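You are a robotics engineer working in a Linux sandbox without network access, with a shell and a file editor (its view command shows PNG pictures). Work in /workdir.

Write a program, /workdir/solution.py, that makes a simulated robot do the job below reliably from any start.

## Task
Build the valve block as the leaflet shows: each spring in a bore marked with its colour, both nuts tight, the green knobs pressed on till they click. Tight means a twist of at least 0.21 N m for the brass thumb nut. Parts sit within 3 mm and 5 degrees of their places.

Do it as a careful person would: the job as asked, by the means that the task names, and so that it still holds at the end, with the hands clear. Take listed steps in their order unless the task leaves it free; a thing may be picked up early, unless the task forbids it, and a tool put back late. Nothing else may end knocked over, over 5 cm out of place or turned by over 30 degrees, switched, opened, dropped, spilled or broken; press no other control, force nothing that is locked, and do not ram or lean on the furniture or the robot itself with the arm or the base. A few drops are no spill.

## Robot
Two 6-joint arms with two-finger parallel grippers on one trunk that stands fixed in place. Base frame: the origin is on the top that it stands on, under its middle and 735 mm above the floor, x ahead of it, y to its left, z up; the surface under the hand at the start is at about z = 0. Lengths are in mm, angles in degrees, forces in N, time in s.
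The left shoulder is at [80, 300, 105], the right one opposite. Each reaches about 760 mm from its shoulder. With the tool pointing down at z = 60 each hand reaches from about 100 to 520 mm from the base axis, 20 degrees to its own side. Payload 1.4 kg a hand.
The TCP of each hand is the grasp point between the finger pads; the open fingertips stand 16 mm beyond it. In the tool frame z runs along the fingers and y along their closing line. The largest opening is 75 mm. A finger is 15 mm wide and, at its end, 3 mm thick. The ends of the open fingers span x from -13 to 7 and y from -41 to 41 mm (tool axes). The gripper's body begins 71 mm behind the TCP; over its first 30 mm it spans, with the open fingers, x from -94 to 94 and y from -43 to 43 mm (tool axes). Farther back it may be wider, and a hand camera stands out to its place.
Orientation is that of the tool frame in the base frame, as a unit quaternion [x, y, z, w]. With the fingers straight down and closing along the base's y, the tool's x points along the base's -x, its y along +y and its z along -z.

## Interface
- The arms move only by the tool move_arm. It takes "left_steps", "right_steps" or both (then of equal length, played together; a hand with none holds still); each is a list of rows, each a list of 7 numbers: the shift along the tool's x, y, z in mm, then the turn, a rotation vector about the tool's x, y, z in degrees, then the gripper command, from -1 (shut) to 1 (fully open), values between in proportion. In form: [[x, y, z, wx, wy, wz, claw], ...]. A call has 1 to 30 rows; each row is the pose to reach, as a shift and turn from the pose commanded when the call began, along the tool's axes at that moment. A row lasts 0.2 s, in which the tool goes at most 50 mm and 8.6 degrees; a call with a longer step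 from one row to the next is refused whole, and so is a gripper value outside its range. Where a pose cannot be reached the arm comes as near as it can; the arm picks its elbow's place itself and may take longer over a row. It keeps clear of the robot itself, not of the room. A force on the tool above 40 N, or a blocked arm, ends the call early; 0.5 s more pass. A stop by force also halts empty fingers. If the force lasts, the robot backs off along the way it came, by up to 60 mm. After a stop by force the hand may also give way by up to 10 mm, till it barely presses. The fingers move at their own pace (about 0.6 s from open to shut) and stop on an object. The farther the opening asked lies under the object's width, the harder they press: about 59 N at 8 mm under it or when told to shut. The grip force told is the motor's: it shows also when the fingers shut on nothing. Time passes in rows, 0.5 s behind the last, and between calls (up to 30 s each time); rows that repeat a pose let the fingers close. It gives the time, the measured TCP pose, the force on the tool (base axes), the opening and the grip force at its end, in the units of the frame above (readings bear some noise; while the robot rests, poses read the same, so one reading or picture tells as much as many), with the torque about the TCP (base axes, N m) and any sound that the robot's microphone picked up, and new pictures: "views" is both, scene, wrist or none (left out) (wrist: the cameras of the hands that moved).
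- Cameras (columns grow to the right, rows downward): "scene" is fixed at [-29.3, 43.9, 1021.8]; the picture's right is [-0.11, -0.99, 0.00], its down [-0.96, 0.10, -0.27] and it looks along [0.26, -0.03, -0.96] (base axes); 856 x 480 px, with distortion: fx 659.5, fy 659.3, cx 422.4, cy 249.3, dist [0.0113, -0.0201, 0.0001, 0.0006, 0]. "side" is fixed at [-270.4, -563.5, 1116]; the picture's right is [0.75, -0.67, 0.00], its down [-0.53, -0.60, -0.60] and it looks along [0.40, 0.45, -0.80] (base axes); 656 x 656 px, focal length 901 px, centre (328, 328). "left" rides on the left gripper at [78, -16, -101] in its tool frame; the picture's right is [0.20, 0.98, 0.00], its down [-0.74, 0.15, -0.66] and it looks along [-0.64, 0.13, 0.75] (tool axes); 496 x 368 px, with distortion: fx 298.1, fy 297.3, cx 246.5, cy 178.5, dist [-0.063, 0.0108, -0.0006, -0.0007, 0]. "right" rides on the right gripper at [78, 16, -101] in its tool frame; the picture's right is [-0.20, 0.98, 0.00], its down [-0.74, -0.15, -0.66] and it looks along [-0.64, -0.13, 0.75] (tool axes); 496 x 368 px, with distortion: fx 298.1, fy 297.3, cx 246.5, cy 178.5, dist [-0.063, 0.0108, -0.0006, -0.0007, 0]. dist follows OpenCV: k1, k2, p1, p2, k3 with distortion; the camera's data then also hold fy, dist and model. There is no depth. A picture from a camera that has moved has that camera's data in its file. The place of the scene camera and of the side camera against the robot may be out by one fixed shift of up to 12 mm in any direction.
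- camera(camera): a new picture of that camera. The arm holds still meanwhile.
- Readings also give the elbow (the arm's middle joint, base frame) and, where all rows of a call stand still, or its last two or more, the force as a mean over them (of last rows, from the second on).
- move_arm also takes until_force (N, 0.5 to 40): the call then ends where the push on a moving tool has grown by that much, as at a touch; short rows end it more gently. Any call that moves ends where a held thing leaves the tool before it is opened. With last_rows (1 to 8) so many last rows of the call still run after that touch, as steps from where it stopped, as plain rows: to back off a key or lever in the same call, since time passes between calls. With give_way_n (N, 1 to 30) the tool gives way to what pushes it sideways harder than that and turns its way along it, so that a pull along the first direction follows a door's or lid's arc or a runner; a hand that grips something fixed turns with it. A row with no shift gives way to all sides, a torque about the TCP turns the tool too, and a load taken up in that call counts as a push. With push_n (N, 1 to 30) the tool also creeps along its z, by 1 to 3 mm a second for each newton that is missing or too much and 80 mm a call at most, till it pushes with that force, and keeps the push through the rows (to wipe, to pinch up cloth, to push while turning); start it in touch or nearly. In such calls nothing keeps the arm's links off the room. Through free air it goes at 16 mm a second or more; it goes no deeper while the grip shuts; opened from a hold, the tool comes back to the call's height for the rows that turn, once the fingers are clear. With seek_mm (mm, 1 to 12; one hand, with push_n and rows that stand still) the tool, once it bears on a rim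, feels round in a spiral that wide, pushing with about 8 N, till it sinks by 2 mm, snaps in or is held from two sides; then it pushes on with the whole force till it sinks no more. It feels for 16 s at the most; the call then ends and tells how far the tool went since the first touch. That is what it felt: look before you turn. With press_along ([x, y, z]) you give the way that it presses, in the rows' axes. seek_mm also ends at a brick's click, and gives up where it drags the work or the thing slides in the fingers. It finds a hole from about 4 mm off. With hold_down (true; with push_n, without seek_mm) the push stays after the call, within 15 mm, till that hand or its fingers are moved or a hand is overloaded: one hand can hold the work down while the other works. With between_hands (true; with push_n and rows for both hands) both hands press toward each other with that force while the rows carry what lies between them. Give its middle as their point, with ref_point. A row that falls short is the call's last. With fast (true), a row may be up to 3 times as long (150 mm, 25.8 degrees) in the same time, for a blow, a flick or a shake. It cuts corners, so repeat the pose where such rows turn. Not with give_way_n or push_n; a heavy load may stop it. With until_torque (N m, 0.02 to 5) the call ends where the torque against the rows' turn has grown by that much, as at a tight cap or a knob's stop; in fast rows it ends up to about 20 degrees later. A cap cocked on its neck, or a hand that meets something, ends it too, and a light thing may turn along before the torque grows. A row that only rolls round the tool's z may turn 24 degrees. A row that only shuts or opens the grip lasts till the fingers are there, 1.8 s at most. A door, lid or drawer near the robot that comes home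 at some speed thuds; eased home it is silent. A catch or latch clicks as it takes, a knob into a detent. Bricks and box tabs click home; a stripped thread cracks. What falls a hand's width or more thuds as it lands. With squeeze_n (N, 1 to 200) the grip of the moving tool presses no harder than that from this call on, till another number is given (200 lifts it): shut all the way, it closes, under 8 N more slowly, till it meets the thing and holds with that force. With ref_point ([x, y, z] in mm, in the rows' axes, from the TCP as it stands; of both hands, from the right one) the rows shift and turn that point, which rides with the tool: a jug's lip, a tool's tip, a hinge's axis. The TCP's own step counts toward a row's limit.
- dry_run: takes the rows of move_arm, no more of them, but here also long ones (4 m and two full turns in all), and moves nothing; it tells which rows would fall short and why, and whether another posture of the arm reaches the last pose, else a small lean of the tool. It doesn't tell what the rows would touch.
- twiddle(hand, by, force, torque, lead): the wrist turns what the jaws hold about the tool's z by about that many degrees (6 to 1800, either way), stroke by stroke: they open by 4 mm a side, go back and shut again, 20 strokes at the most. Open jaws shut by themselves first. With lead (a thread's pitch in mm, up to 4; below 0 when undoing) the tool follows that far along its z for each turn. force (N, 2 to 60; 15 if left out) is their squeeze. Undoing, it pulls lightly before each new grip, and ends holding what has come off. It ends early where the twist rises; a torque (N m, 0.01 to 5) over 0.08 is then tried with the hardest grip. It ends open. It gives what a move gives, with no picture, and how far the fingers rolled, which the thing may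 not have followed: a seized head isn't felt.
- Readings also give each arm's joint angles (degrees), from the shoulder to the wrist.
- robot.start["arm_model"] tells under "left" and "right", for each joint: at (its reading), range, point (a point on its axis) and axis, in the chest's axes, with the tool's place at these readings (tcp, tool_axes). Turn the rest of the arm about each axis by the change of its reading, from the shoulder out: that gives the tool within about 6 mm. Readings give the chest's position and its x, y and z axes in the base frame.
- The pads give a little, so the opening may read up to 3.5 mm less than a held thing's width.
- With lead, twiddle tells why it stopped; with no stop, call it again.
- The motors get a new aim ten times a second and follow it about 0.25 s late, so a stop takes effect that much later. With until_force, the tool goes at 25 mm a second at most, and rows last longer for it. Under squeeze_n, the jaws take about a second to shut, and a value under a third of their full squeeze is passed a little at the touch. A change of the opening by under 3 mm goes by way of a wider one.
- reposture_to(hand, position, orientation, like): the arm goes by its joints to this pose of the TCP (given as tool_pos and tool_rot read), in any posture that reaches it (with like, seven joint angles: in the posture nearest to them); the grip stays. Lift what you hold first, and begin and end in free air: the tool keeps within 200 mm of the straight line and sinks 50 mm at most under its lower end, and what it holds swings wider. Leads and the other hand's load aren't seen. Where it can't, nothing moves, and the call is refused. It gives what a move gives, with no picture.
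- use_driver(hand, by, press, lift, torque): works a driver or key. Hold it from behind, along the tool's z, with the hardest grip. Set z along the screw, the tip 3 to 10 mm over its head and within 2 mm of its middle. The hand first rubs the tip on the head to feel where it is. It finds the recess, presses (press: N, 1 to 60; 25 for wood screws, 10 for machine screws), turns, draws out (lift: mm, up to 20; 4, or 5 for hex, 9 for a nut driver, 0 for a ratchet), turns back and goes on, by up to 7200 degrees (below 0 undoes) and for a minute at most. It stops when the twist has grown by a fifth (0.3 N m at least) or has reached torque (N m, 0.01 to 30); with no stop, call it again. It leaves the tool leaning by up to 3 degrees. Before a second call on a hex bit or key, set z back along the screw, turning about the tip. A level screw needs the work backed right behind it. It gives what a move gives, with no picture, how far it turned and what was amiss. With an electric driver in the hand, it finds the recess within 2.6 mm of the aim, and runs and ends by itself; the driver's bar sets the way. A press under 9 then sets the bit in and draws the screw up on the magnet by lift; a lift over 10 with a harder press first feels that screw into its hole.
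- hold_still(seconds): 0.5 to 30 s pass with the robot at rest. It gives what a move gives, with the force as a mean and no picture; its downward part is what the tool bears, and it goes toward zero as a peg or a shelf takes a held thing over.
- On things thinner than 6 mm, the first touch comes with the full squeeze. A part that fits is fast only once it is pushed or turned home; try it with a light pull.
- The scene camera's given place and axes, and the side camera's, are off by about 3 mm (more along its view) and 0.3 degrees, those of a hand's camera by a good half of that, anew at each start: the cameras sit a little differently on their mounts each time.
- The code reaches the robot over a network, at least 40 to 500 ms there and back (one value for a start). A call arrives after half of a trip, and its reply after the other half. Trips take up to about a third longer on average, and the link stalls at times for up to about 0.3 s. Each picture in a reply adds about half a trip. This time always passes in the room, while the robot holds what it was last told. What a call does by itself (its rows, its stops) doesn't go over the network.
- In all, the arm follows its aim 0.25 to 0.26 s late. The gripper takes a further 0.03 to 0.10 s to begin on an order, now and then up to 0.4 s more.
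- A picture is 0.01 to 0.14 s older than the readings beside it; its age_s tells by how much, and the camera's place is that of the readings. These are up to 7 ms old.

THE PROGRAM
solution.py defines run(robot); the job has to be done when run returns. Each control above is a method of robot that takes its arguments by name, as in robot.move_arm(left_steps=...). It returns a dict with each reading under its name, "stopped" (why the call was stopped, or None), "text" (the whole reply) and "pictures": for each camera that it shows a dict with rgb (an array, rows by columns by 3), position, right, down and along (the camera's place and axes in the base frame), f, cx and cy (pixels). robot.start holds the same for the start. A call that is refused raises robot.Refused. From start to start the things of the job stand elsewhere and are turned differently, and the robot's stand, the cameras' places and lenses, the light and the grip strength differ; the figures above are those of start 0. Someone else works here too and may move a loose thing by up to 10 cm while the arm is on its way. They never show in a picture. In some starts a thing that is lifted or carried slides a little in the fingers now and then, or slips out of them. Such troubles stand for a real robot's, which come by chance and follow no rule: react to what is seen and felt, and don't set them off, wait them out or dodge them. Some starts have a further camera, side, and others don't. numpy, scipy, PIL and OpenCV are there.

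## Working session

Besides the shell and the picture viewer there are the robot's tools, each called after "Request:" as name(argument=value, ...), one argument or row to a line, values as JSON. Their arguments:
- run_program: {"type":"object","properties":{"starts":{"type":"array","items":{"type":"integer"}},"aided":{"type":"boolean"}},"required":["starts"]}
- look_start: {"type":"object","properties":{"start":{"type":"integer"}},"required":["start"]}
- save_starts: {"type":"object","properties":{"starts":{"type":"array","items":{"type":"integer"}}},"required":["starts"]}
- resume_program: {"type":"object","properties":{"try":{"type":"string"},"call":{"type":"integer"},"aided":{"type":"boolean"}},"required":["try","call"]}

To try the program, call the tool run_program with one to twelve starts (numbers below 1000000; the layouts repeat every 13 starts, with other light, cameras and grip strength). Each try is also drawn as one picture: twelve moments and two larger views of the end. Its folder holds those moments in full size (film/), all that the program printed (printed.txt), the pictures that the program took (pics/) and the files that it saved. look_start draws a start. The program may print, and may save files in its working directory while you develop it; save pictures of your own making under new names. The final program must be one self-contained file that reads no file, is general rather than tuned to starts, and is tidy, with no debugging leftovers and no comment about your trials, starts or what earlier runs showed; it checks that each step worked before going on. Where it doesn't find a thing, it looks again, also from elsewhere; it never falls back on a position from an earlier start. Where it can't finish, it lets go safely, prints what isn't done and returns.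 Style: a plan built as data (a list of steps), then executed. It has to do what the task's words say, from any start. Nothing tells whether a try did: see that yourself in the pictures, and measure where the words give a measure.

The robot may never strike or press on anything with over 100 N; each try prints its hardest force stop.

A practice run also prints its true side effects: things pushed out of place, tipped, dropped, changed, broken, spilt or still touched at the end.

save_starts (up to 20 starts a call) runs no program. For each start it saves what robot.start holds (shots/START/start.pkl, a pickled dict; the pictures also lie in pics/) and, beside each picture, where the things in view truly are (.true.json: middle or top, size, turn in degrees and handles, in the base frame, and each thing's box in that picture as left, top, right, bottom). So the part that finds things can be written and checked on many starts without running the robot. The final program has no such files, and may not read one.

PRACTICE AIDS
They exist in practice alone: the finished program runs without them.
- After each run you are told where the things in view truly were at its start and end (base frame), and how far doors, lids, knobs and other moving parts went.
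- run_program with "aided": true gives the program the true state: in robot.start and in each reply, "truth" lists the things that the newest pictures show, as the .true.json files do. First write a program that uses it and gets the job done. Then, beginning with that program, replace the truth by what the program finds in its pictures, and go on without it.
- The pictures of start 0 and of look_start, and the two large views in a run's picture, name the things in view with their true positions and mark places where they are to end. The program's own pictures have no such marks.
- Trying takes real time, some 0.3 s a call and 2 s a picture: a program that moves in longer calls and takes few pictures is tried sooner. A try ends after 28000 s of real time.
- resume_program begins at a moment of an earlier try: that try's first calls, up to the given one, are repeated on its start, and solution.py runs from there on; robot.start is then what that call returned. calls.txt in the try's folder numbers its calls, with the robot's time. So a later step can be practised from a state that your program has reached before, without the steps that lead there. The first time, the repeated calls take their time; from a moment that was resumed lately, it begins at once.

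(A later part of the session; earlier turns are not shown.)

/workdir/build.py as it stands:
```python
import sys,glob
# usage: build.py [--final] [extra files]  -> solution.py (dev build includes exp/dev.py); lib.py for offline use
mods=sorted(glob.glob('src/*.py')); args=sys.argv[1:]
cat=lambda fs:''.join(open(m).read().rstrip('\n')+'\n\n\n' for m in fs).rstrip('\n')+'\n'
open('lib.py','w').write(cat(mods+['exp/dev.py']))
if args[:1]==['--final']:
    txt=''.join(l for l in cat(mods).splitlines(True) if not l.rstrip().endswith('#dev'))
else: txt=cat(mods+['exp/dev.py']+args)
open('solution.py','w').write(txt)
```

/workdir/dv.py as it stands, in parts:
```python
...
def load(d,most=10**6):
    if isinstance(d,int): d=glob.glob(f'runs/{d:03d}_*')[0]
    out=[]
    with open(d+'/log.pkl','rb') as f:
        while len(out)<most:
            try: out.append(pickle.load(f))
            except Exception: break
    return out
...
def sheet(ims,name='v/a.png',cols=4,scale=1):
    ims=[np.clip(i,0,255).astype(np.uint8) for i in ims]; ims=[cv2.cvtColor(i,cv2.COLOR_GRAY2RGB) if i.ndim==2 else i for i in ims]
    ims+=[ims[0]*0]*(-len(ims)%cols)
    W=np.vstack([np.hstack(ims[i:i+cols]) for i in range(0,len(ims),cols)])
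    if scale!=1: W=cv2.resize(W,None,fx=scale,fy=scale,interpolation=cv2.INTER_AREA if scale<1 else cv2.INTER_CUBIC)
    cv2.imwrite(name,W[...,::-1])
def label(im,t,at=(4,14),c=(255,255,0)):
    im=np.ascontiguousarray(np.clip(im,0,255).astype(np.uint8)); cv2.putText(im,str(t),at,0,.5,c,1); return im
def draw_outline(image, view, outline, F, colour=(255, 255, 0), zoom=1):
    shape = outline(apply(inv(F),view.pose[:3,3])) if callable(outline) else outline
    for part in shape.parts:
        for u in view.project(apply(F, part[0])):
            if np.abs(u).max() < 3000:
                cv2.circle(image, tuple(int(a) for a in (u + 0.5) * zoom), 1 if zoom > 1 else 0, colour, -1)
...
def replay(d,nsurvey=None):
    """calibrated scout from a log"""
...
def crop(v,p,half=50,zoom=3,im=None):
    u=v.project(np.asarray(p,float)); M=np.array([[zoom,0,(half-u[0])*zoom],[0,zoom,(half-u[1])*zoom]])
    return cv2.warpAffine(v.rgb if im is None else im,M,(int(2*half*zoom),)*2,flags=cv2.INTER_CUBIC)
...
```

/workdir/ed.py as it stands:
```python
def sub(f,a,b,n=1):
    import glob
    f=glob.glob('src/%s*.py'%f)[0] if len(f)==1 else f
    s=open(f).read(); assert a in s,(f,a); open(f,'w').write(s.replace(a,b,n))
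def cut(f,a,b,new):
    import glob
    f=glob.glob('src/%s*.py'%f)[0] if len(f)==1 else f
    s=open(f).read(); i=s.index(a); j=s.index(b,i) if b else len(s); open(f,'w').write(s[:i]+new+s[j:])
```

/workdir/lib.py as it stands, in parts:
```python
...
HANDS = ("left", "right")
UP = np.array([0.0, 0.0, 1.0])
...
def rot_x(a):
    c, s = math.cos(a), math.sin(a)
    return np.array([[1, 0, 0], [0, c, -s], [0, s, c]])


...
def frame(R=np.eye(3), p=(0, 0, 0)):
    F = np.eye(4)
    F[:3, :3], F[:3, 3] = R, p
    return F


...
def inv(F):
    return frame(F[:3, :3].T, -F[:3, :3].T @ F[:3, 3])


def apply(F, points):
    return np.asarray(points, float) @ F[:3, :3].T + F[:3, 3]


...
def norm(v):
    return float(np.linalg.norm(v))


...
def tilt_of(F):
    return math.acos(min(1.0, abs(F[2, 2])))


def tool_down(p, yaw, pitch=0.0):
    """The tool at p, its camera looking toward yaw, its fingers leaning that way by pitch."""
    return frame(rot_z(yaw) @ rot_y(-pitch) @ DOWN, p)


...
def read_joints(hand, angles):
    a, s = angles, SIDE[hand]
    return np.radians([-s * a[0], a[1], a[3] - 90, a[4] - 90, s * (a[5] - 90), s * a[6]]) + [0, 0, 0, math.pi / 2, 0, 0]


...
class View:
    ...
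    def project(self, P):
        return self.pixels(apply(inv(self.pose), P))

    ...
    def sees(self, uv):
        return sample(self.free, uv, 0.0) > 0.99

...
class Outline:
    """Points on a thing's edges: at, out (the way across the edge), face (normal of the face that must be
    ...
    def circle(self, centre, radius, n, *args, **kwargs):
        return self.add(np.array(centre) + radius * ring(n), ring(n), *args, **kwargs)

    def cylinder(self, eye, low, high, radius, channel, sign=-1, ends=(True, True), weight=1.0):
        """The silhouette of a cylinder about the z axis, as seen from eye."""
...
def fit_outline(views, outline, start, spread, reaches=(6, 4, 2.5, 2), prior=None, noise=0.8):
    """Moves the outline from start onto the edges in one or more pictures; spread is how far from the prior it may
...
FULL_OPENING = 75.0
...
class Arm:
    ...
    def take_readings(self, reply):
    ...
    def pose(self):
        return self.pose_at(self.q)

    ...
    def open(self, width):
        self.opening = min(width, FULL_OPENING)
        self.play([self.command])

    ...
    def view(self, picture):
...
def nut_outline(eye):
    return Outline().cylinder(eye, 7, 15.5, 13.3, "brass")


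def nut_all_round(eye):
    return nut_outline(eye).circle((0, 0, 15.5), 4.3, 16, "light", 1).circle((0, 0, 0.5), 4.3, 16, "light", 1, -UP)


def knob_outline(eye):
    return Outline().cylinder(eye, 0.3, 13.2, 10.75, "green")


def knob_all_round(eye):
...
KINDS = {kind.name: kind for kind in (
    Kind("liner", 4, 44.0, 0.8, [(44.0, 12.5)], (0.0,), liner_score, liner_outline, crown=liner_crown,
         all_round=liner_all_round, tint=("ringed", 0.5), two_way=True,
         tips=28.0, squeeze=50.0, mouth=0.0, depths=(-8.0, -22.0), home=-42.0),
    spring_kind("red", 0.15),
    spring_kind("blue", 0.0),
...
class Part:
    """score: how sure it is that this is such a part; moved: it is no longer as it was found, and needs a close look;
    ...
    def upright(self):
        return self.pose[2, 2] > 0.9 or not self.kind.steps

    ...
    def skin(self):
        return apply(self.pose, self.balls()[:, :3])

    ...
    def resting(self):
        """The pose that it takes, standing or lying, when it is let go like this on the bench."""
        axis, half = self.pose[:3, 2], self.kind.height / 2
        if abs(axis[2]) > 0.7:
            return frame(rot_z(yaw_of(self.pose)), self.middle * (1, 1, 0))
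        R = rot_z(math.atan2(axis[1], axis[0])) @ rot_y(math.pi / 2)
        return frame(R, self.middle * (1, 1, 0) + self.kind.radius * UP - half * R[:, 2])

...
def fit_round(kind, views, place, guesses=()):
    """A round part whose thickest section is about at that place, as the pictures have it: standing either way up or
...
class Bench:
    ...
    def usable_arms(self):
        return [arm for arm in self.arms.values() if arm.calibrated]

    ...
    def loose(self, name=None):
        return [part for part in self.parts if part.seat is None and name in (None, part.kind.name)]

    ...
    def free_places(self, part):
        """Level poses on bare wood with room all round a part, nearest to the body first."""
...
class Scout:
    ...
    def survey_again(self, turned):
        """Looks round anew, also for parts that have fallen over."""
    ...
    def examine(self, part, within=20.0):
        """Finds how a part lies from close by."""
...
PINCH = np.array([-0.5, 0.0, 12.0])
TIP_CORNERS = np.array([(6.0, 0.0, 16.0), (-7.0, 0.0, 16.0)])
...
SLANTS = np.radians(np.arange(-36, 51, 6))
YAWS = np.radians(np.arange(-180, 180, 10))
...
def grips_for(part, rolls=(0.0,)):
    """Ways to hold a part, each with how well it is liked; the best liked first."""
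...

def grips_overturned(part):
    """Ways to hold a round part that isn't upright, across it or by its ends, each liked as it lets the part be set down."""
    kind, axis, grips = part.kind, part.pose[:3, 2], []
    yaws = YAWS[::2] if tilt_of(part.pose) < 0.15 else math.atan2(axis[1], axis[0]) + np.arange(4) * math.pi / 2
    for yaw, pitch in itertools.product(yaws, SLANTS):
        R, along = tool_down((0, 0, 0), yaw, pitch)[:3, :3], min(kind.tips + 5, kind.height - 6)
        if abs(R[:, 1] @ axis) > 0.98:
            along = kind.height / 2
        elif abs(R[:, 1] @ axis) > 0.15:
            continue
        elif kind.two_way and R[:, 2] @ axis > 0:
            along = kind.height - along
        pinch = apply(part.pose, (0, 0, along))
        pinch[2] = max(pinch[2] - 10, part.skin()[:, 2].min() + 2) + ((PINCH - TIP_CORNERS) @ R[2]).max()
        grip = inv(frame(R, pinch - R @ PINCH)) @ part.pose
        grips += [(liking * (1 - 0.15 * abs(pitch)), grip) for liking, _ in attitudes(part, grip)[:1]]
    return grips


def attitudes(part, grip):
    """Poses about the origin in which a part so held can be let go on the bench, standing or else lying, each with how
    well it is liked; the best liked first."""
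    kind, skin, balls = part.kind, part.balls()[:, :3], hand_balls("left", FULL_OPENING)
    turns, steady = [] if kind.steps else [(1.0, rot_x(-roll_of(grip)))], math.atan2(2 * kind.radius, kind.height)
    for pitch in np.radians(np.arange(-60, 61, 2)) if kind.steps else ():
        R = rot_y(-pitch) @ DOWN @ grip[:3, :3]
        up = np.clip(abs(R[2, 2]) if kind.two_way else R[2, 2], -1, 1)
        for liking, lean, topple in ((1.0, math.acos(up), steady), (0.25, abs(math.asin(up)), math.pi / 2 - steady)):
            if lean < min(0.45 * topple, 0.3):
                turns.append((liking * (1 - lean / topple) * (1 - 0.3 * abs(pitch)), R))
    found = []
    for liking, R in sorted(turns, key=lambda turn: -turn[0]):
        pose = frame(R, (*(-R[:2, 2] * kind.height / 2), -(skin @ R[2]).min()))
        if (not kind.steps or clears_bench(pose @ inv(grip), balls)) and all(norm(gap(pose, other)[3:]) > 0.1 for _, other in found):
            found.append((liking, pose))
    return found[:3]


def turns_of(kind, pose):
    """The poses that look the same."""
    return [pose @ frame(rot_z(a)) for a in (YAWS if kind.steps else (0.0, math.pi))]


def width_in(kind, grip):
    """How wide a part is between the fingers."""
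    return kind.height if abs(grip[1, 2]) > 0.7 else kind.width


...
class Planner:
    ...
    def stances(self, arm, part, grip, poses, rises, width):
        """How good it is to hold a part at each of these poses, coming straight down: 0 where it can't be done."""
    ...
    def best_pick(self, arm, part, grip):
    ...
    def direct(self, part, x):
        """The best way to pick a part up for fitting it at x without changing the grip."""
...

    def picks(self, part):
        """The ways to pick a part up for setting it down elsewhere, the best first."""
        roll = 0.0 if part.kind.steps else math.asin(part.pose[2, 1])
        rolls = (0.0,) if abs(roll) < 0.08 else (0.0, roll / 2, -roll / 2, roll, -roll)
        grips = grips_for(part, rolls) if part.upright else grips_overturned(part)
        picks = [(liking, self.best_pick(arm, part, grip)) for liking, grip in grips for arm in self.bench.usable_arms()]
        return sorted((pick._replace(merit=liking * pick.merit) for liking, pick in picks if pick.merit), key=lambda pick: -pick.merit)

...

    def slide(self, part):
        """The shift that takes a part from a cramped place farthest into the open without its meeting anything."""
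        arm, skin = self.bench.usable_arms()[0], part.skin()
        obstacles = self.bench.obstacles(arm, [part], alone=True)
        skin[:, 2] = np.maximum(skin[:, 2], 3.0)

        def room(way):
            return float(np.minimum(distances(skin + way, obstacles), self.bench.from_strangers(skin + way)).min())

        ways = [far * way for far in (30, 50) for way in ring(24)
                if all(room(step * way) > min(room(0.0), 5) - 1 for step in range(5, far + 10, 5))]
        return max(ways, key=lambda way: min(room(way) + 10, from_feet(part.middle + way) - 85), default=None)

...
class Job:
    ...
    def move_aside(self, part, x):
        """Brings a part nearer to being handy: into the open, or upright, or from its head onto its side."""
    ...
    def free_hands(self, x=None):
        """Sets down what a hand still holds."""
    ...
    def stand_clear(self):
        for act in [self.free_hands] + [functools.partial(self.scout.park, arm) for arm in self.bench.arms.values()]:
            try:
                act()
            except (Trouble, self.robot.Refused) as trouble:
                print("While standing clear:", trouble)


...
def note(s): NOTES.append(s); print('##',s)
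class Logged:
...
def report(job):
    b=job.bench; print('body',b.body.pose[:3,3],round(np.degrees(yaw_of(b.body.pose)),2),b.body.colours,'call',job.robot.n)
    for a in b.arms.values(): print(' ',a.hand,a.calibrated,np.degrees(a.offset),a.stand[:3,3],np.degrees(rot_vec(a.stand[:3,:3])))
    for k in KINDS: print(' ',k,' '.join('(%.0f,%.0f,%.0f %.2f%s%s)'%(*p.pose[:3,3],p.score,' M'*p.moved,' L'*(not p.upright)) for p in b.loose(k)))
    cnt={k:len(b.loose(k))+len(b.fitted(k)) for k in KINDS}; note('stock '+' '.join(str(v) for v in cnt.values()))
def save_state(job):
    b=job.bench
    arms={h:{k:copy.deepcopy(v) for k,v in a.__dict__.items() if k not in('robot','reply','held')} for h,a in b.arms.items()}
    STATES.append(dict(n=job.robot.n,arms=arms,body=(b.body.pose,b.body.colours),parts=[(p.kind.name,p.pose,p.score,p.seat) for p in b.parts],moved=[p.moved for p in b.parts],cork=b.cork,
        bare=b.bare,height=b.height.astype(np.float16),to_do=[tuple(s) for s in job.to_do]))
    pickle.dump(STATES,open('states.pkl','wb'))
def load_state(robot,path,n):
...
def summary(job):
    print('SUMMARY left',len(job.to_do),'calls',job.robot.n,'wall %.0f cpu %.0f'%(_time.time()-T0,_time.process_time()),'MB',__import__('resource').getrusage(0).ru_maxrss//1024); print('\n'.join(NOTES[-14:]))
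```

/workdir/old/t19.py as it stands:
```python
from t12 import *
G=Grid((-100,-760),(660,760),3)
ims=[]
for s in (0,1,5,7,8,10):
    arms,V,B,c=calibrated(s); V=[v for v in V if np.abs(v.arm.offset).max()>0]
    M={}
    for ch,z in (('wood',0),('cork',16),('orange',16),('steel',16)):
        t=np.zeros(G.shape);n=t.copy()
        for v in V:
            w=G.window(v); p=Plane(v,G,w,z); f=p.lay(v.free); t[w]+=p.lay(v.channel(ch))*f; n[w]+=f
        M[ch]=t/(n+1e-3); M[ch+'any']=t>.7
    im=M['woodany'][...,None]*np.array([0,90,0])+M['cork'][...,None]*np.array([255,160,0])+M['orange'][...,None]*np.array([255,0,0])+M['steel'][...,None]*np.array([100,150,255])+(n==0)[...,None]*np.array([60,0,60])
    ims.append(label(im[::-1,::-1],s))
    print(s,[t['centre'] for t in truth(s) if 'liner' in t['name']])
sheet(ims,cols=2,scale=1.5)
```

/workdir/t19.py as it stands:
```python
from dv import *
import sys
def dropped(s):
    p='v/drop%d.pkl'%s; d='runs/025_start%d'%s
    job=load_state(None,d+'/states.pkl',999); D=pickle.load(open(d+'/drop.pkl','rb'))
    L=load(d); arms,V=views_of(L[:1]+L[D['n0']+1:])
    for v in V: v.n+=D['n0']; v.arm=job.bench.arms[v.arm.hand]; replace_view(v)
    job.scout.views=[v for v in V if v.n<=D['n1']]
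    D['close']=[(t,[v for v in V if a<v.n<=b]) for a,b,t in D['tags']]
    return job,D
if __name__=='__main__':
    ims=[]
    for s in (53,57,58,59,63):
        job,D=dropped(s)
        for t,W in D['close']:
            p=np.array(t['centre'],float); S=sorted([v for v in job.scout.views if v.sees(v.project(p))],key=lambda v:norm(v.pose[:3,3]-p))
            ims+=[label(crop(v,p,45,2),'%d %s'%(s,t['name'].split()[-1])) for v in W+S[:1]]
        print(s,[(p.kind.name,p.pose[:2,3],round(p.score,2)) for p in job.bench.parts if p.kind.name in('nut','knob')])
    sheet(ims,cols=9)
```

View /workdir/v/a.png

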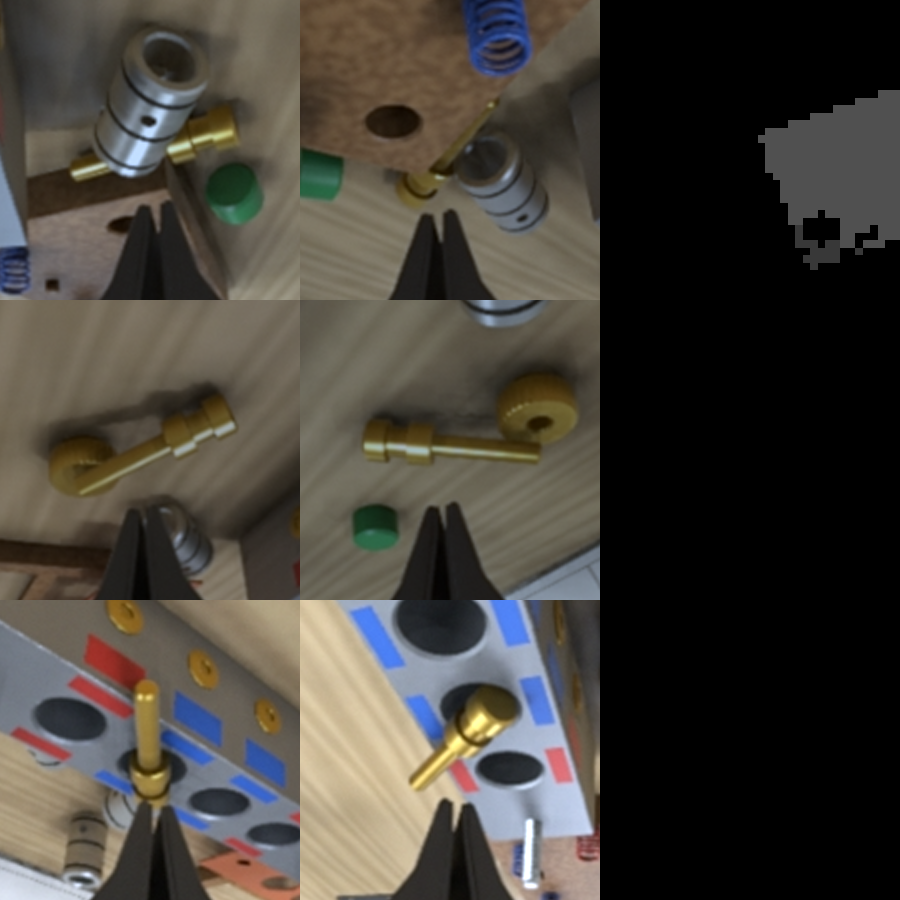

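```bash
cd /workdir && cat > /tmp/e2.py <<'EOF'
import sys; sys.path.insert(0,'/workdir')
from ed import *
cut('k','def grips_overturned(','def attitudes(','''def grips_overturned(part, lower=0.0, up=0.0):
    """Ways to hold a round part that isn't upright, across it or by its ends, each liked as it lets the part be set
    down; the fingers are so much nearer to its foot, and so much higher, than they would like to be."""
    kind, axis, grips = part.kind, part.pose[:3, 2], []
    yaws = YAWS[::2] if tilt_of(part.pose) < 0.15 else math.atan2(axis[1], axis[0]) + np.arange(4) * math.pi / 2
    for yaw, pitch in itertools.product(yaws, SLANTS):
        R, along = tool_down((0, 0, 0), yaw, pitch)[:3, :3], min(kind.tips + 5, kind.height - 6) - lower
        if abs(R[:, 1] @ axis) > 0.98:
            along = kind.height / 2
        elif abs(R[:, 1] @ axis) > 0.15:
            continue
        elif kind.two_way and R[:, 2] @ axis > 0:
            along = kind.height - along
        pinch = apply(part.pose, (0, 0, along))
        pinch[2] = max(pinch[2] - 10, part.skin()[:, 2].min() + 2) + up + ((PINCH - TIP_CORNERS) @ R[2]).max()
        grip = inv(frame(R, pinch - R @ PINCH)) @ part.pose
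        grips += [(liking * (1 - 0.15 * abs(pitch)), grip) for liking, _ in attitudes(part, grip)[:1]]
    return grips


''')
cut('k','    def picks(','    def slide(','''    def picks(self, part, grips):
        """The ways to pick a part up with these grips, the best first."""
        picks = [(liking, self.best_pick(arm, part, grip)) for liking, grip in grips for arm in self.bench.usable_arms()]
        return sorted((pick._replace(merit=liking * pick.merit) for liking, pick in picks if pick.merit), key=lambda pick: -pick.merit)

    def handy(self, part, pose, x):
        """Whether a part let go at that pose can be fitted at x, or if it lies, be stood upright."""
        part = Part(part.kind, Part(part.kind, pose).resting())
        if part.upright:
            return self.direct(part, x).merit > 0.25
        return any(pick.merit > 0.35 for pick in self.picks(part, [grip for grip in grips_overturned(part) if grip[0] > 0.35]))

    def free_place(self, arm, part, grip, x=None):
        """Where a part so held can be set down on bare wood; with x, so that it is handy for fitting there."""
        for (_, attitude), place in itertools.product(attitudes(part, grip), self.bench.free_places(part)):
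            poses = [pose @ attitude for pose in turns_of(part.kind, place)]
            merits = self.stances(arm, part, grip, poses, (4, 20, 35), min(width_in(part.kind, grip) + 12, FULL_OPENING))
            if merits.max() > 0.4 and (x is None or self.handy(part, poses[merits.argmax()], x)):
                return poses[merits.argmax()]
        return None

    def relay(self, part, x):
        """How to pick a part up, and where to set it down, so that it is handy for fitting at x."""
        if part.upright:
            roll = 0.0 if part.kind.steps else math.asin(part.pose[2, 1])
            choices = [grips_for(part, (0.0,) if abs(roll) < 0.08 else (0.0, roll / 2, -roll / 2, roll, -roll))]
        else:
            choices = (grips_overturned(part, lower * part.kind.height, up) for lower, up in ((0, 0), (0.17, 0), (0, 2.5), (0.17, 2.5)))
        for grips in choices:
            for pick in self.picks(part, grips)[:4]:
                place = self.free_place(pick.arm, part, pick.grip, x)
                if place is not None:
                    return pick, place
        return None

''')
EOF
python3 /tmp/e2.py && cat > exp/e22.py <<'EOF'
def run(robot):
    robot=Logged(robot); s=START
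    st=pickle.load(open('/workdir/runs/025_start%d/states.pkl'%s,'rb'))
    job=load_state(robot,'/workdir/runs/025_start%d/states.pkl'%s,999); b=job.bench
    b.parts=load_state(None,'/workdir/runs/025_start%d/states.pkl'%s,st[0]['n']).bench.parts
    job.scout.survey_again(0.); report(job); save_state(job)
    for name in ORDER:
        kind=KINDS[name]
        for part in sorted(b.loose(name),key=lambda p:-p.score)[:kind.count]:
            try:
                for k in range(4):
                    if part.moved: job.scout.examine(part)
                    if part.upright: break
                    job.move_aside(part,100. if name=='nut' else 19.)
                    save_state(job)
            except (Trouble,robot.Refused) as e:
                note('TROUBLE %s %s call %d'%(name,e,robot.n))
                try: job.free_hands()
                except Trouble as e: note(str(e))
    job.stand_clear(); save_state(job); summary(job)
ORDER=['liner','red spring','blue spring','spool','nut','knob']
EOF
python3 - <<'EOF'
import pickle
for s in (53,57,58,59,63): print(s,[x['n'] for x in pickle.load(open('/workdir/runs/025_start%d/states.pkl'%s,'rb'))])
EOF
echo "START=63" > exp/s.py; python3 build.py exp/e22.py exp/s.py
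```

```text
53 [65, 180, 200]
57 [65, 169, 180]
58 [65, 175, 195]
59 [65, 178, 192]
63 [71, 184, 198]
```

```bash
cd /workdir && cat >> exp/dev.py <<'EOF'
def find_state(robot,pattern):
    import glob
    q={h:read_joints(h,robot.start[h+'_joint angles']) for h in HANDS}
    d,path,n=min((sum(norm(st['arms'][h]['read']-q[h]) for h in HANDS),p,st['n']) for p in glob.glob('/workdir/runs/%s/states.pkl'%pattern) for st in pickle.load(open(p,'rb')))
    print('state',path,n,d); return path,n
EOF
python3 - <<'EOF'
from ed import *
cut('exp/e22.py',"    robot=Logged","    job.scout.survey_again","""    robot=Logged(robot); path,n=find_state(robot,'025_*')
    job=load_state(robot,path,n); b=job.bench
    b.parts=load_state(None,path,pickle.load(open(path,'rb'))[0]['n']).bench.parts
""")
EOF
python3 build.py exp/e22.py
```

```text
(no output)
```

Request:
resume_program(
  try="025_start63",
  call=198,
)

```text
start 63: the program ran to its end; ended at 1333 s after 162 calls; force stops 0; side effects: none; picture: runs/026_start63/film.png
truly, at the start (base frame, mm): valve liner middle [113.0, 455.0, 22.0], turned 57.0 degrees; valve spring middle [234.0, -125.0, 29.0], turned -90.0 degrees; valve spool middle [286.0, -85.0, 37.0], turned -90.0 degrees; valve liner middle [337.0, 150.0, 22.0], turned 81.0 degrees; valve spring middle [234.0, -85.0, 29.0], turned -90.0 degrees; valve spool middle [286.0, -125.0, 37.0], turned -90.0 degrees; valve liner middle [399.0, 141.0, 22.0], turned 137.0 degrees; valve spring middle [234.0, -165.0, 29.0], turned -90.0 degrees; valve spool middle [286.0, -165.0, 37.0], turned -90.0 degrees; valve liner middle [345.0, 84.0, 22.0], turned 134.0 degrees; valve spring middle [234.0, -205.0, 29.0], turned -90.0 degrees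; valve spool middle [286.0, -205.0, 37.0], turned -90.0 degrees; fibre gasket middle [351.0, 327.0, 15.0], turned -94.0 degrees; valve cover middle [265.0, 351.0, 6.0], turned 88.0 degrees; spool knob middle [365.0, -240.0, 8.0], turned 21.0 degrees; spool knob middle [400.0, -104.0, 8.0], turned 51.0 degrees
truly, at the end (base frame, mm): valve liner middle [113.0, 455.0, 22.0], turned 57.0 degrees; valve spring middle [275.0, -67.0, 29.0], turned -52.0 degrees; valve spool middle [166.0, 46.0, 32.0], turned -161.0 degrees; valve liner middle [191.0, 161.0, 22.0], turned -15.0 degrees; valve spring middle [234.0, -85.0, 29.0], turned -90.0 degrees; valve spool middle [286.0, -125.0, 37.0], turned -90.0 degrees; valve liner middle [399.0, 141.0, 22.0], turned 137.0 degrees; valve spring middle [234.0, -165.0, 29.0], turned -90.0 degrees; valve spool middle [286.0, -165.0, 37.0], turned -90.0 degrees; valve liner middle [190.0, 100.0, 22.0], turned 172.0 degrees; valve spring middle [234.0, -205.0, 29.0], turned -90.0 degrees; valve spool middle [286.0, -205.0, 37.0], turned -90.0 degrees; fibre gasket middle [351.0, 327.0, 15.0], turned -94.0 degrees; valve cover middle [265.0, 351.0, 6.0], turned 88.0 degrees; spool knob middle [365.0, -240.0, 8.0], turned 21.0 degrees; spool knob middle [447.0, -238.0, 8.0], turned 50.0 degrees
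49  31.5 ] [0. 0. 1.]
  spot spool [103.65  89.46   7.5 ] 0.98 [165.65  44.4   31.5 ] [-0. -0.  1.]
  examine spool [167.65  43.46  31.5 ] [(0.97, array([165.69,  44.49,  31.5 ]), array([0., 0., 1.]), 116)] call 341
  spot nut [394.  42.   8.] 0.58 [399.36  40.19   9.71] [-0.02 -0.13 -0.99]
  spot nut [398.   42.   13.4] 0.6 [399.29  40.21   9.66] [-0.01 -0.13 -0.99]
  spot nut [382.   18.   23.4] 0.58 [399.25  39.92   8.  ] [-0. -0.  1.]
  spot nut [410.   70.   23.4] 0.55 [398.77  39.58   9.83] [0.02 0.14 0.99]
  examine nut [394.  42.   8.] [(0.58, array([399.36,  40.19,   9.71]), array([-0.02, -0.13, -0.99]), 10)] call 348
## relay nut [399.36  40.19   9.71] [-0.02 -0.13 -0.99] -> [394.51 -46.39  16.32] [-0.56  0.8  -0.21] call 348
  pick nut right merit 0.10 score 0.81 [399.52  41.24  17.64] tilt 36 yaw 10 gape 45 call 348
  sight nut 0.39 28 [-2.49  0.43 -0.  ] [ 0.    0.   -0.05]
  spot nut [399.36  40.19   9.71] 0.68 [399.32  41.26   9.85] [ 0.01  0.14 -0.99]
  spot nut [397.36  36.19  13.4 ] 0.69 [399.35  41.29   9.85] [ 0.01  0.14 -0.99]
  spot nut [411.36  16.19  23.4 ] 0.67 [399.29  41.24  10.17] [ 0.02  0.17 -0.99]
  spot nut [381.36  50.19  13.4 ] 0.7 [399.3   41.27   9.9 ] [ 0.02  0.15 -0.99]
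  examine nut [399.36  40.19   9.71] [(0.68, array([399.32,  41.26,   9.85]), array([ 0.01,  0.14, -0.99]), -15)] call 354
## TROUBLE nut the nut lies otherwise than it seemed call 354
  spot knob [ 446.  -238.     7.5] 0.98 [ 446.11 -239.4     7.5 ] [-0.  0.  1.]
  spot knob [ 442. -238.   11.] 0.98 [ 446.11 -239.4     7.5 ] [-0.  0.  1.]
  spot knob [ 444. -214.   21.] 0.99 [ 446.29 -239.76    7.5 ] [-0.  0.  1.]
  spot knob [ 422. -236.   21.] 0.98 [ 446.09 -239.41    7.5 ] [-0.  0.  1.]
  examine knob [ 446.  -238.     7.5] [(0.98, array([ 446.11, -239.4 ,    7.5 ]), array([-0.,  0.,  1.]), 7)] call 358
SUMMARY left 20 calls 360 wall 1182 cpu 89 MB 255
stock 5 2 2 7 1 1 3 4
relay liner [316.85  56.34  12.53] [ 0.59  0.8  -0.  ] -> [189.98  99.97   0.02] [0. 0. 1.] call 260
relay liner [335.03 132.06  12.51] [ 1.    0.03 -0.  ] -> [209.05  31.    11.57] [-0.87 -0.5  -0.  ] call 279
relay liner [192.27  15.45  12.5 ] [-0.88 -0.48 -0.  ] -> [190.   161.54   0.81] [ 0.   -0.07  1.  ] call 294
relay spool [245.15  67.85  54.13] [-0.75 -0.66 -0.  ] -> [170.  40.   0.] [-0.  0.  1.] call 321
relay nut [399.36  40.19   9.71] [-0.02 -0.13 -0.99] -> [394.51 -46.39  16.32] [-0.56  0.8  -0.21] call 348
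TROUBLE nut the nut lies otherwise than it seemed call 354
```

```bash
cd /workdir && grep -v "^  spot" runs/026_start63/printed.txt | cut -c1-220 | sed -n 12,60p; cat > t24.py <<'EOF'
from dv import *
def resumed(d):
    L=load(d); st=pickle.load(open(d+'/states.pkl','rb')); job=load_state(None,d+'/states.pkl',10**6); V=[]
    n0=st[-1]['n']-(len(L)-1) if len(sys.argv)<99 else 0
    return L,job,n0
def views_at(d,n0,a,b):
    L=load(d); job=load_state(None,d+'/states.pkl',10**6); V=[]
    for n,(name,kw,r) in enumerate(L):
        for h in HANDS:
            if n and a<=n+n0<=b and h in r.get('pictures',{}):
                arm=job.bench.arms[h]
                k=n
                while 'left_tool_pos' not in L[k][2]: k-=1
                arm.take_readings(L[k][2]); v=arm.view(r['pictures'][h]); v.n=n+n0; V.append(v)
    return job,V
import sys
if __name__=='__main__':
    d,n0,a,b=sys.argv[1],*map(int,sys.argv[2:5]); job,V=views_at(d,n0,a,b)
    if len(sys.argv)>5: p=np.array(list(map(float,sys.argv[5:8]))); sheet([label(crop(v,p,40,3),v.n) for v in V],cols=4)
    else: sheet([label(v.rgb,v.n) for v in V],cols=4,scale=.6)
EOF
python3 t24.py runs/026_start63 198 342 354 399 41 9
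```

```text
  knob (76,58,0 0.98) (364,-240,0 0.97) (446,-238,0 0.97 M) (462,-28,0 0.97)
## stock 5 2 2 7 1 1 3 4
  examine liner [317.28  57.21  12.51] [(0.76, array([316.85,  56.34,  12.53]), array([ 0.59,  0.8 , -0.  ]), -130)] call 260
## relay liner [316.85  56.34  12.53] [ 0.59  0.8  -0.  ] -> [189.98  99.97   0.02] [0. 0. 1.] call 260
  pick liner left merit 0.60 score 0.82 [303.77  38.65  12.57] tilt 42 yaw -130 gape 43 call 260
  sight liner 0.77 75 [-0.31  1.99  0.34] [ 0.01 -0.01 -0.54]
  width 24.5 55.4 [ 0.15 -0.02 -0.55]
  grip 0.57 24 [-0.43  0.   -0.07] [0.   0.24 0.  ] w 24.0 | slid 0.42 28 [-2.44  0.09 -5.62] -9.6
  grip 0.45 19 [1.96 0.04 0.34] [ 0.01 -0.25  0.  ] w 24.0 | slid 0.51 27 [-0.47  0.07 -1.96] -5.1
  examine liner [190.63 100.09  22.  ] [(0.64, array([190.86,  99.23,  22.  ]), array([-0., -0.,  1.]), 2)] call 274
  examine liner [335.39 132.88  12.51] [(0.82, array([335.03, 132.06,  12.51]), array([ 1.  ,  0.03, -0.  ]), -179)] call 279
## relay liner [335.03 132.06  12.51] [ 1.    0.03 -0.  ] -> [209.05  31.    11.57] [-0.87 -0.5  -0.  ] call 279
  pick liner left merit 0.24 score 0.81 [313.04 131.36  12.52] tilt 90 yaw -179 gape 43 call 279
  sight liner 0.76 82 [0.24 0.43 0.02] [-0.    0.   -1.07]
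  width 24.0 55.5 [ 0.42 -0.3  -0.13]
  grip 0.64 48 [-0.39 -0.05  0.29] [0.   0.34 0.01] w 24.0 | slid 0.63 48 [-2.3   0.12  2.58] -0.6
  grip 0.53 39 [ 0.56 -0.02 -0.22] [ 0.   -0.2   0.01] w 24.0 | slid 0.63 47 [ 1.53 -0.18 -1.29] 0.0
  examine liner [190.85  19.47  12.5 ] [(0.79, array([192.27,  15.45,  12.5 ]), array([-0.88, -0.48, -0.  ]), 28)] call 294
## relay liner [192.27  15.45  12.5 ] [-0.88 -0.48 -0.  ] -> [190.   161.54   0.81] [ 0.   -0.07  1.  ] call 294
  pick liner left merit 0.48 score 1.00 [211.52  26.1   12.5 ] tilt 54 yaw 28 gape 43 call 294
  sight liner 0.9 94 [0.54 1.18 0.2 ] [-0.01  0.01  0.45]
  width 23.3 55.3 [ 0.65  0.49 -0.18]
  grip 0.63 42 [-0.03 -0.1  -0.06] [-0.02  0.1  -0.02] w 23.3 | slid 0.63 42 [ 0.2  -0.14 -0.21] 0.3
  grip 0.55 37 [ 0.15  0.   -0.08] [-0.    0.02 -0.  ] w 23.3 | slid 0.61 39 [2.35 0.27 4.31] 4.1
  examine liner [190.15 158.6   22.  ] [(0.68, array([190.76, 160.29,  22.01]), array([0., 0., 1.]), -1)] call 310
  examine red spring [274. -68.  29.] [(0.99, array([276.25, -67.81,  29.76]), array([0., 0., 1.]), -3)] call 316
  examine spool [245.54  67.8   55.11] [(0.84, array([245.15,  67.85,  54.13]), array([-0.75, -0.66, -0.  ]), 52)] call 321
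## relay spool [245.15  67.85  54.13] [-0.75 -0.66 -0.  ] -> [170.  40.   0.] [-0.  0.  1.] call 321
  pick spool right merit 0.12 score 0.84 [268.75  88.71  54.13] tilt 42 yaw 52 gape 25 call 321
  sight spool 0.6 40 [-1.49 -0.84 -0.25] [ 0.   -0.    0.73]
  width 7.1 44.6 [ 1.72 -0.02 -1.39]
  grip 0.26 11 [-0.22 -0.14 -0.09] [-0.01 -0.01 -0.  ] w 7.1 | slid 0.61 28 [ 2.11 -0.35 -3.2 ] -4.5
  grip 0.51 24 [-0.3   0.01 -0.12] [ 0.04 -0.13  0.02] w 7.1 | slid 0.53 26 [ 0.91 -0.03 -1.41] -1.2
  examine spool [167.65  43.46  31.5 ] [(0.97, array([165.69,  44.49,  31.5 ]), array([0., 0., 1.]), 116)] call 341
  examine nut [394.  42.   8.] [(0.58, array([399.36,  40.19,   9.71]), array([-0.02, -0.13, -0.99]), 10)] call 348
## relay nut [399.36  40.19   9.71] [-0.02 -0.13 -0.99] -> [394.51 -46.39  16.32] [-0.56  0.8  -0.21] call 348
  pick nut right merit 0.10 score 0.81 [399.52  41.24  17.64] tilt 36 yaw 10 gape 45 call 348
  sight nut 0.39 28 [-2.49  0.43 -0.  ] [ 0.    0.   -0.05]
  examine nut [399.36  40.19   9.71] [(0.68, array([399.32,  41.26,   9.85]), array([ 0.01,  0.14, -0.99]), -15)] call 354
## TROUBLE nut the nut lies otherwise than it seemed call 354
  examine knob [ 446.  -238.     7.5] [(0.98, array([ 446.11, -239.4 ,    7.5 ]), array([-0.,  0.,  1.]), 7)] call 358
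SUMMARY left 20 calls 360 wall 1182 cpu 89 MB 255
stock 5 2 2 7 1 1 3 4
relay liner [316.85  56.34  12.53] [ 0.59  0.8  -0.  ] -> [189.98  99.97   0.02] [0. 0. 1.] call 260
relay liner [335.03 132.06  12.51] [ 1.    0.03 -0.  ] -> [209.05  31.    11.57] [-0.87 -0.5  -0.  ] call 279
relay liner [192.27  15.45  12.5 ] [-0.88 -0.48 -0.  ] -> [190.   161.54   0.81] [ 0.   -0.07  1.  ] call 294
relay spool [245.15  67.85  54.13] [-0.75 -0.66 -0.  ] -> [170.  40.   0.] [-0.  0.  1.] call 321
relay nut [399.36  40.19   9.71] [-0.02 -0.13 -0.99] -> [394.51 -46.39  16.32] [-0.56  0.8  -0.21] call 348
TROUBLE nut the nut lies otherwise than it seemed call 354
```

View /workdir/v/a.png

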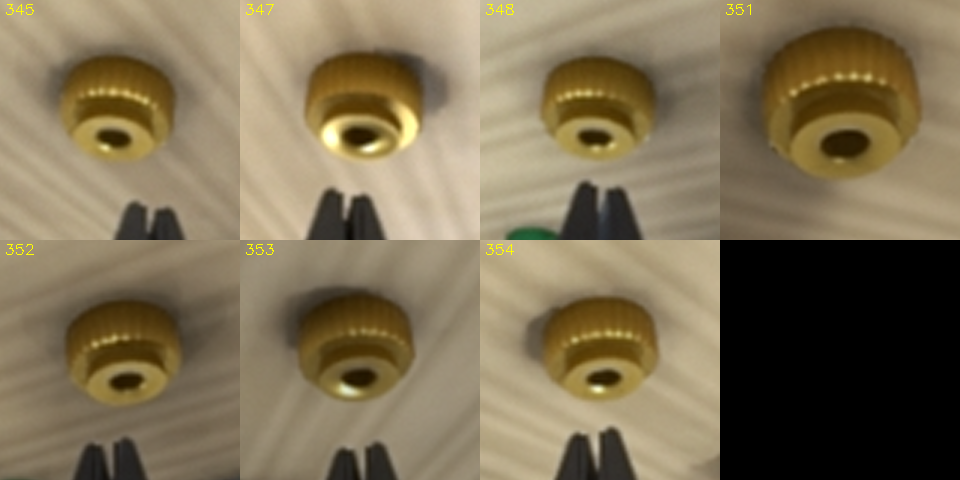

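```bash
cd /workdir && cat > t25.py <<'EOF'
from t24 import *
job,V=views_at('runs/026_start63',198,342,354)
F=frame(rot_x(math.pi),(399.3,41,16))
def o(eye,rc=9.3,zc=0.3,h0=6.3,h1=15.7,R=13.3,rh=4.0):
    return Outline().cylinder(eye,h0,h1,R,'brass',ends=(False,True)).cylinder(eye,zc,3,rc,'brass',ends=(True,False)).circle((0,0,zc),rh,16,'light',1,-UP).circle((0,0,zc),rc,24,'light',0,-UP)
ims=[]
for v in V:
    f=fit_outline(v,o,F,(3,3,.2,.002,.002,.01)); print(v.n,f.share,f.count,f.pose[:3,3])
    z=6; u=v.project(np.array([399,41,9.])); im=cv2.resize(v.rgb,None,fx=z,fy=z,interpolation=cv2.INTER_CUBIC); draw_outline(im,v,o,f.pose,(255,0,255),z)
    c=((u+.5)*z).astype(int); ims.append(im[c[1]-150:c[1]+150,c[0]-170:c[0]+170])
sheet(ims[:3]+ims[4:],cols=3)
EOF
python3 t25.py
```

```text
345 0.5851063829787234 55 [398.71  39.13  15.99]
347 0.6063829787234043 57 [400.29  43.56  15.98]
348 0.6629213483146067 59 [397.09  41.4   15.99]
351 0.5789473684210527 55 [397.66  40.64  16.  ]
352 0.6947368421052632 66 [399.22  41.72  16.01]
353 0.6702127659574468 63 [400.51  39.31  16.  ]
354 0.6526315789473685 62 [397.8   39.86  16.  ]
```

View /workdir/v/a.png

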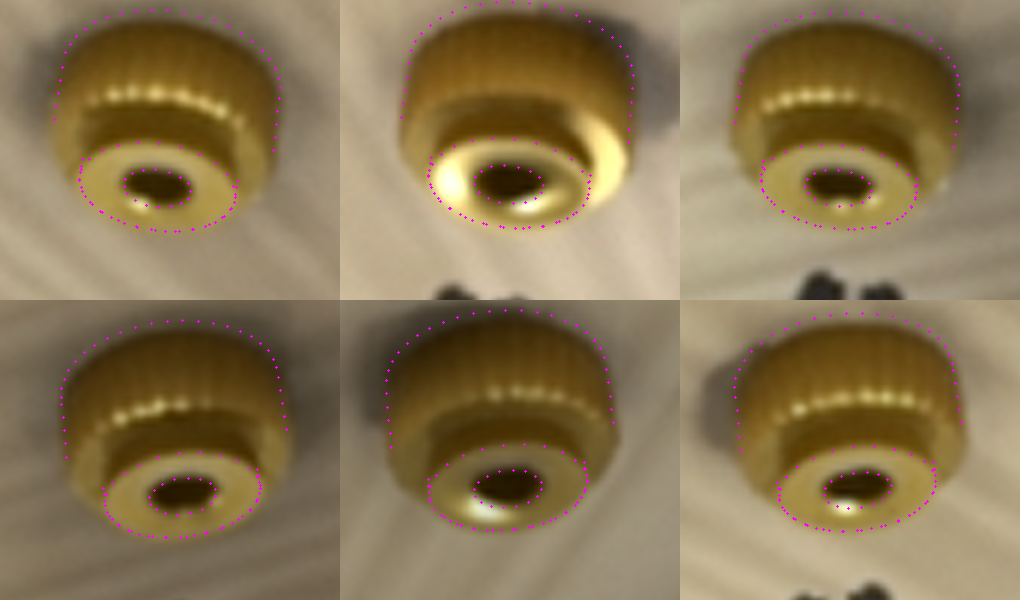

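```bash
cd /workdir && cat > t25.py <<'EOF'
from t24 import *
job,V=views_at('runs/026_start63',198,342,354)
F=frame(rot_x(math.pi),(399.3,41,16))
def mk(rc,zc,h1,R,rh):
    return lambda eye: Outline().cylinder(eye,7,h1,R,'brass',ends=(False,True)).circle((0,0,zc),rh,16,'light',1,-UP).circle((0,0,zc),rc,24,'light',0,-UP)
p=[9.3,.3,15.7,13.3,4.0]
def sc(p):
    f=fit_outline(V,mk(*p),F,(3,3,.01,.002,.002,.01),(4,2.5,2)); return f.share
for it in range(3):
    for i in range(5):
        c=[(sc(p[:i]+[p[i]+d]+p[i+1:]),d) for d in np.arange(-1.2,1.21,.3)]; s,d=max(c); p[i]+=d
    print(np.round(p,2),s)
EOF
python3 t25.py
```

```text
[10.2  1.5 15.7 13.3  4. ] 0.6004016064257028
[ 9.6  1.8 16.  13.3  4. ] 0.6513026052104208
[ 9.6  1.8 16.  13.3  4. ] 0.6513026052104208
```

```bash
cd /workdir && python3 - <<'EOF'
from ed import *
cut('h','def nut_all_round(','def knob_outline(','''def nut_all_round(eye):
    if eye[2] > 0:
        return nut_outline(eye).circle((0, 0, 15.5), 4.2, 16, "light", 1)
    outline = Outline().cylinder(eye, 7, 15.8, 13.3, "brass", ends=(False, True))
    return outline.circle((0, 0, 1.6), 4.0, 16, "light", 1, -UP).circle((0, 0, 1.6), 9.6, 24, "light", 0, -UP)


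''')
EOF
python3 build.py exp/e22.py; cat > t26.py <<'EOF'
from t24 import *
from t19 import dropped
def hyp(kind,W,c):
    out=[]
    for R in (np.eye(3),rot_x(math.pi)):
        f=fit_outline(W,kind.all_round,frame(R,c-R[:,2]*kind.height/2),(8,8,5,.002,.002,.2),(8,4,3.5,2.5,2)); out.append('%.2f/%d z%.1f'%(f.share,f.count,apply(f.pose,(0,0,kind.height/2))[2]))
    p=fit_round(kind,W,c); return out,round(p.score,2),p.middle,p.pose[:3,2]
job,V=views_at('runs/026_start63',198,342,354)
print('inv',*hyp(KINDS['nut'],V[:3],np.array([397,41,9.]))); print('inv',*hyp(KINDS['nut'],V[4:],np.array([397,41,13.])))
for s in (53,57,58,59,63):
    job,D=dropped(s); A=job.scout.views+[v for t,W in D['close'] for v in W]
    for p in job.bench.loose('nut')+job.bench.loose('knob'):
        if p.score>.6 and (p.kind.name=='nut' or s==59):
            W=sorted([v for v in A if v.sees(v.project(p.middle))],key=lambda v:norm(v.pose[:3,3]-p.middle))[:3]
            print(s,p.kind.name,[int(norm(v.pose[:3,3]-p.middle)) for v in W],*hyp(p.kind,W,p.middle))
for s in (0,4,5,8,10,11):
    L,sc,V,tags=replay('runs/009_start%d'%s)
    for name in ('nut','knob'):
        G={}
        for n,k,P in tags:
            if k==name: G.setdefault(tuple(np.round(P[:2,3])),[]).extend(v for v in V if v.n==n)
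        for at,W in list(G.items())[:2]: print(s,name,len(W),*hyp(KINDS[name],W,np.r_[at,8]))
EOF
python3 t26.py
```

```text
inv ['0.38/80 z2.8', '0.63/132 z7.6'] 0.92 [399.75  40.77   8.01] [-0. -0. -1.]
inv ['0.34/72 z5.9', '0.72/154 z7.9'] 0.96 [399.57  41.41   8.01] [-0.  0. -1.]
53 nut [326, 363, 373] ['0.86/177 z4.9', '0.42/89 z4.9'] 0.99 [ 311.29 -440.28    8.  ] [-0.  0.  1.]
53 nut [279, 308, 349] ['0.58/97 z7.0', '0.37/59 z10.3'] 0.82 [ 163.71 -112.41    8.  ] [ 0. -0.  1.]
57 nut [199, 293, 356] ['0.45/85 z3.9', '0.76/142 z8.5'] 0.9 [338.71 -89.43   8.  ] [-0.  0. -1.]
57 nut [214, 241, 366] ['0.81/172 z7.3', '0.27/57 z10.5'] 0.9 [ 139.02 -319.95    8.  ] [ 0. -0.  1.]
58 nut [182, 217, 239] ['0.36/76 z5.7', '0.19/40 z8.7'] 0.47 [393.24 -56.57  13.4 ] [-0.2  -0.98 -0.  ]
59 nut [205, 224, 254] ['0.44/85 z7.2', '0.30/59 z8.9'] 0.77 [ 327.57 -183.73    8.  ] [ 0. -0.  1.]
59 nut [303, 344, 350] ['0.47/100 z5.4', '0.27/59 z6.6'] 0.61 [ 382.36 -286.19    9.15] [ 0.02 -0.09  1.  ]
59 knob [381, 383, 396] ['0.66/103 z8.5', '0.52/106 z7.3'] 0.83 [347.94  23.62   7.5 ] [-0. -0.  1.]
59 knob [321, 403, 405] ['0.79/123 z8.9', '0.63/129 z7.4'] 0.83 [ 128.85 -177.77    7.5 ] [0. 0. 1.]
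59 knob [206, 299, 308] ['0.87/118 z8.7', '0.82/151 z7.1'] 0.91 [ 292.93 -234.93    7.5 ] [-0. -0. -1.]
59 knob [189, 191, 246] ['0.24/38 z8.4', '0.25/50 z7.6'] 0.36 [ 442.63 -153.91   11.  ] [-0.98  0.2  -0.  ]
63 nut [223, 244, 268] ['0.46/93 z3.3', '0.27/58 z8.2'] 0.44 [396.31  38.13  13.4 ] [ 0.72  0.69 -0.  ]
63 nut [359, 391, 401] ['0.86/164 z7.0', '0.50/96 z14.6'] 0.9 [ 146.61 -299.93    8.  ] [0. 0. 1.]
0 nut 2 ['0.83/118 z5.6', '0.17/24 z2.4'] 0.94 [360.29  41.39   8.01] [-0.  0.  1.]
0 nut 2 ['0.72/102 z6.2', '0.23/33 z7.5'] 0.84 [ 374.84 -175.84    8.  ] [-0. -0.  1.]
0 knob 2 ['0.89/93 z9.5', '0.74/100 z7.9'] 0.86 [118.44 -54.8    7.5 ] [ 0. -0.  1.]
4 nut 2 ['0.54/77 z5.3', '0.25/35 z7.9'] 0.64 [191.49 -54.42   8.  ] [ 0. -0.  1.]
4 knob 2 ['0.93/97 z7.9', '0.72/98 z6.4'] 0.93 [133.03  46.35   7.5 ] [0. 0. 1.]
4 knob 2 ['0.95/99 z7.0', '0.71/97 z5.5'] 0.95 [ 370.19 -109.23    7.5 ] [-0. -0.  1.]
8 nut 2 ['0.85/120 z7.6', '0.13/19 z9.6'] 0.87 [ 291.11 -357.26    8.  ] [-0. -0.  1.]
8 knob 2 ['0.90/94 z8.2', '0.71/96 z6.7'] 0.87 [111.33 -96.33   7.5 ] [-0. -0.  1.]
10 nut 2 ['0.84/119 z6.4', '0.31/44 z7.6'] 0.83 [403.43 261.78   8.  ] [-0. -0.  1.]
10 knob 2 ['0.70/73 z5.8', '0.55/75 z4.3'] 0.99 [439.09 181.55   7.5 ] [0. 0. 1.]
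10 knob 2 ['0.58/60 z5.0', '0.44/60 z3.5'] 0.92 [422.46 -16.34   7.5 ] [-0. -0.  1.]
11 knob 2 ['0.92/96 z8.4', '0.71/96 z6.9'] 0.9 [ 399.88 -105.52    7.5 ] [ 0. -0.  1.]
```

```bash
cd /workdir && sed -i '/print("  spot", kind.name/d' src/j_survey.py && sed -i 's/summary(job)$/print("\\n"*1+"."*1500); summary(job)/' exp/e22.py && sed -i 's/print("\\n"\*1+"."\*1500); summary(job)/summary(job)/' exp/e22.py && python3 build.py exp/e22.py
```

```text
(no output)
```

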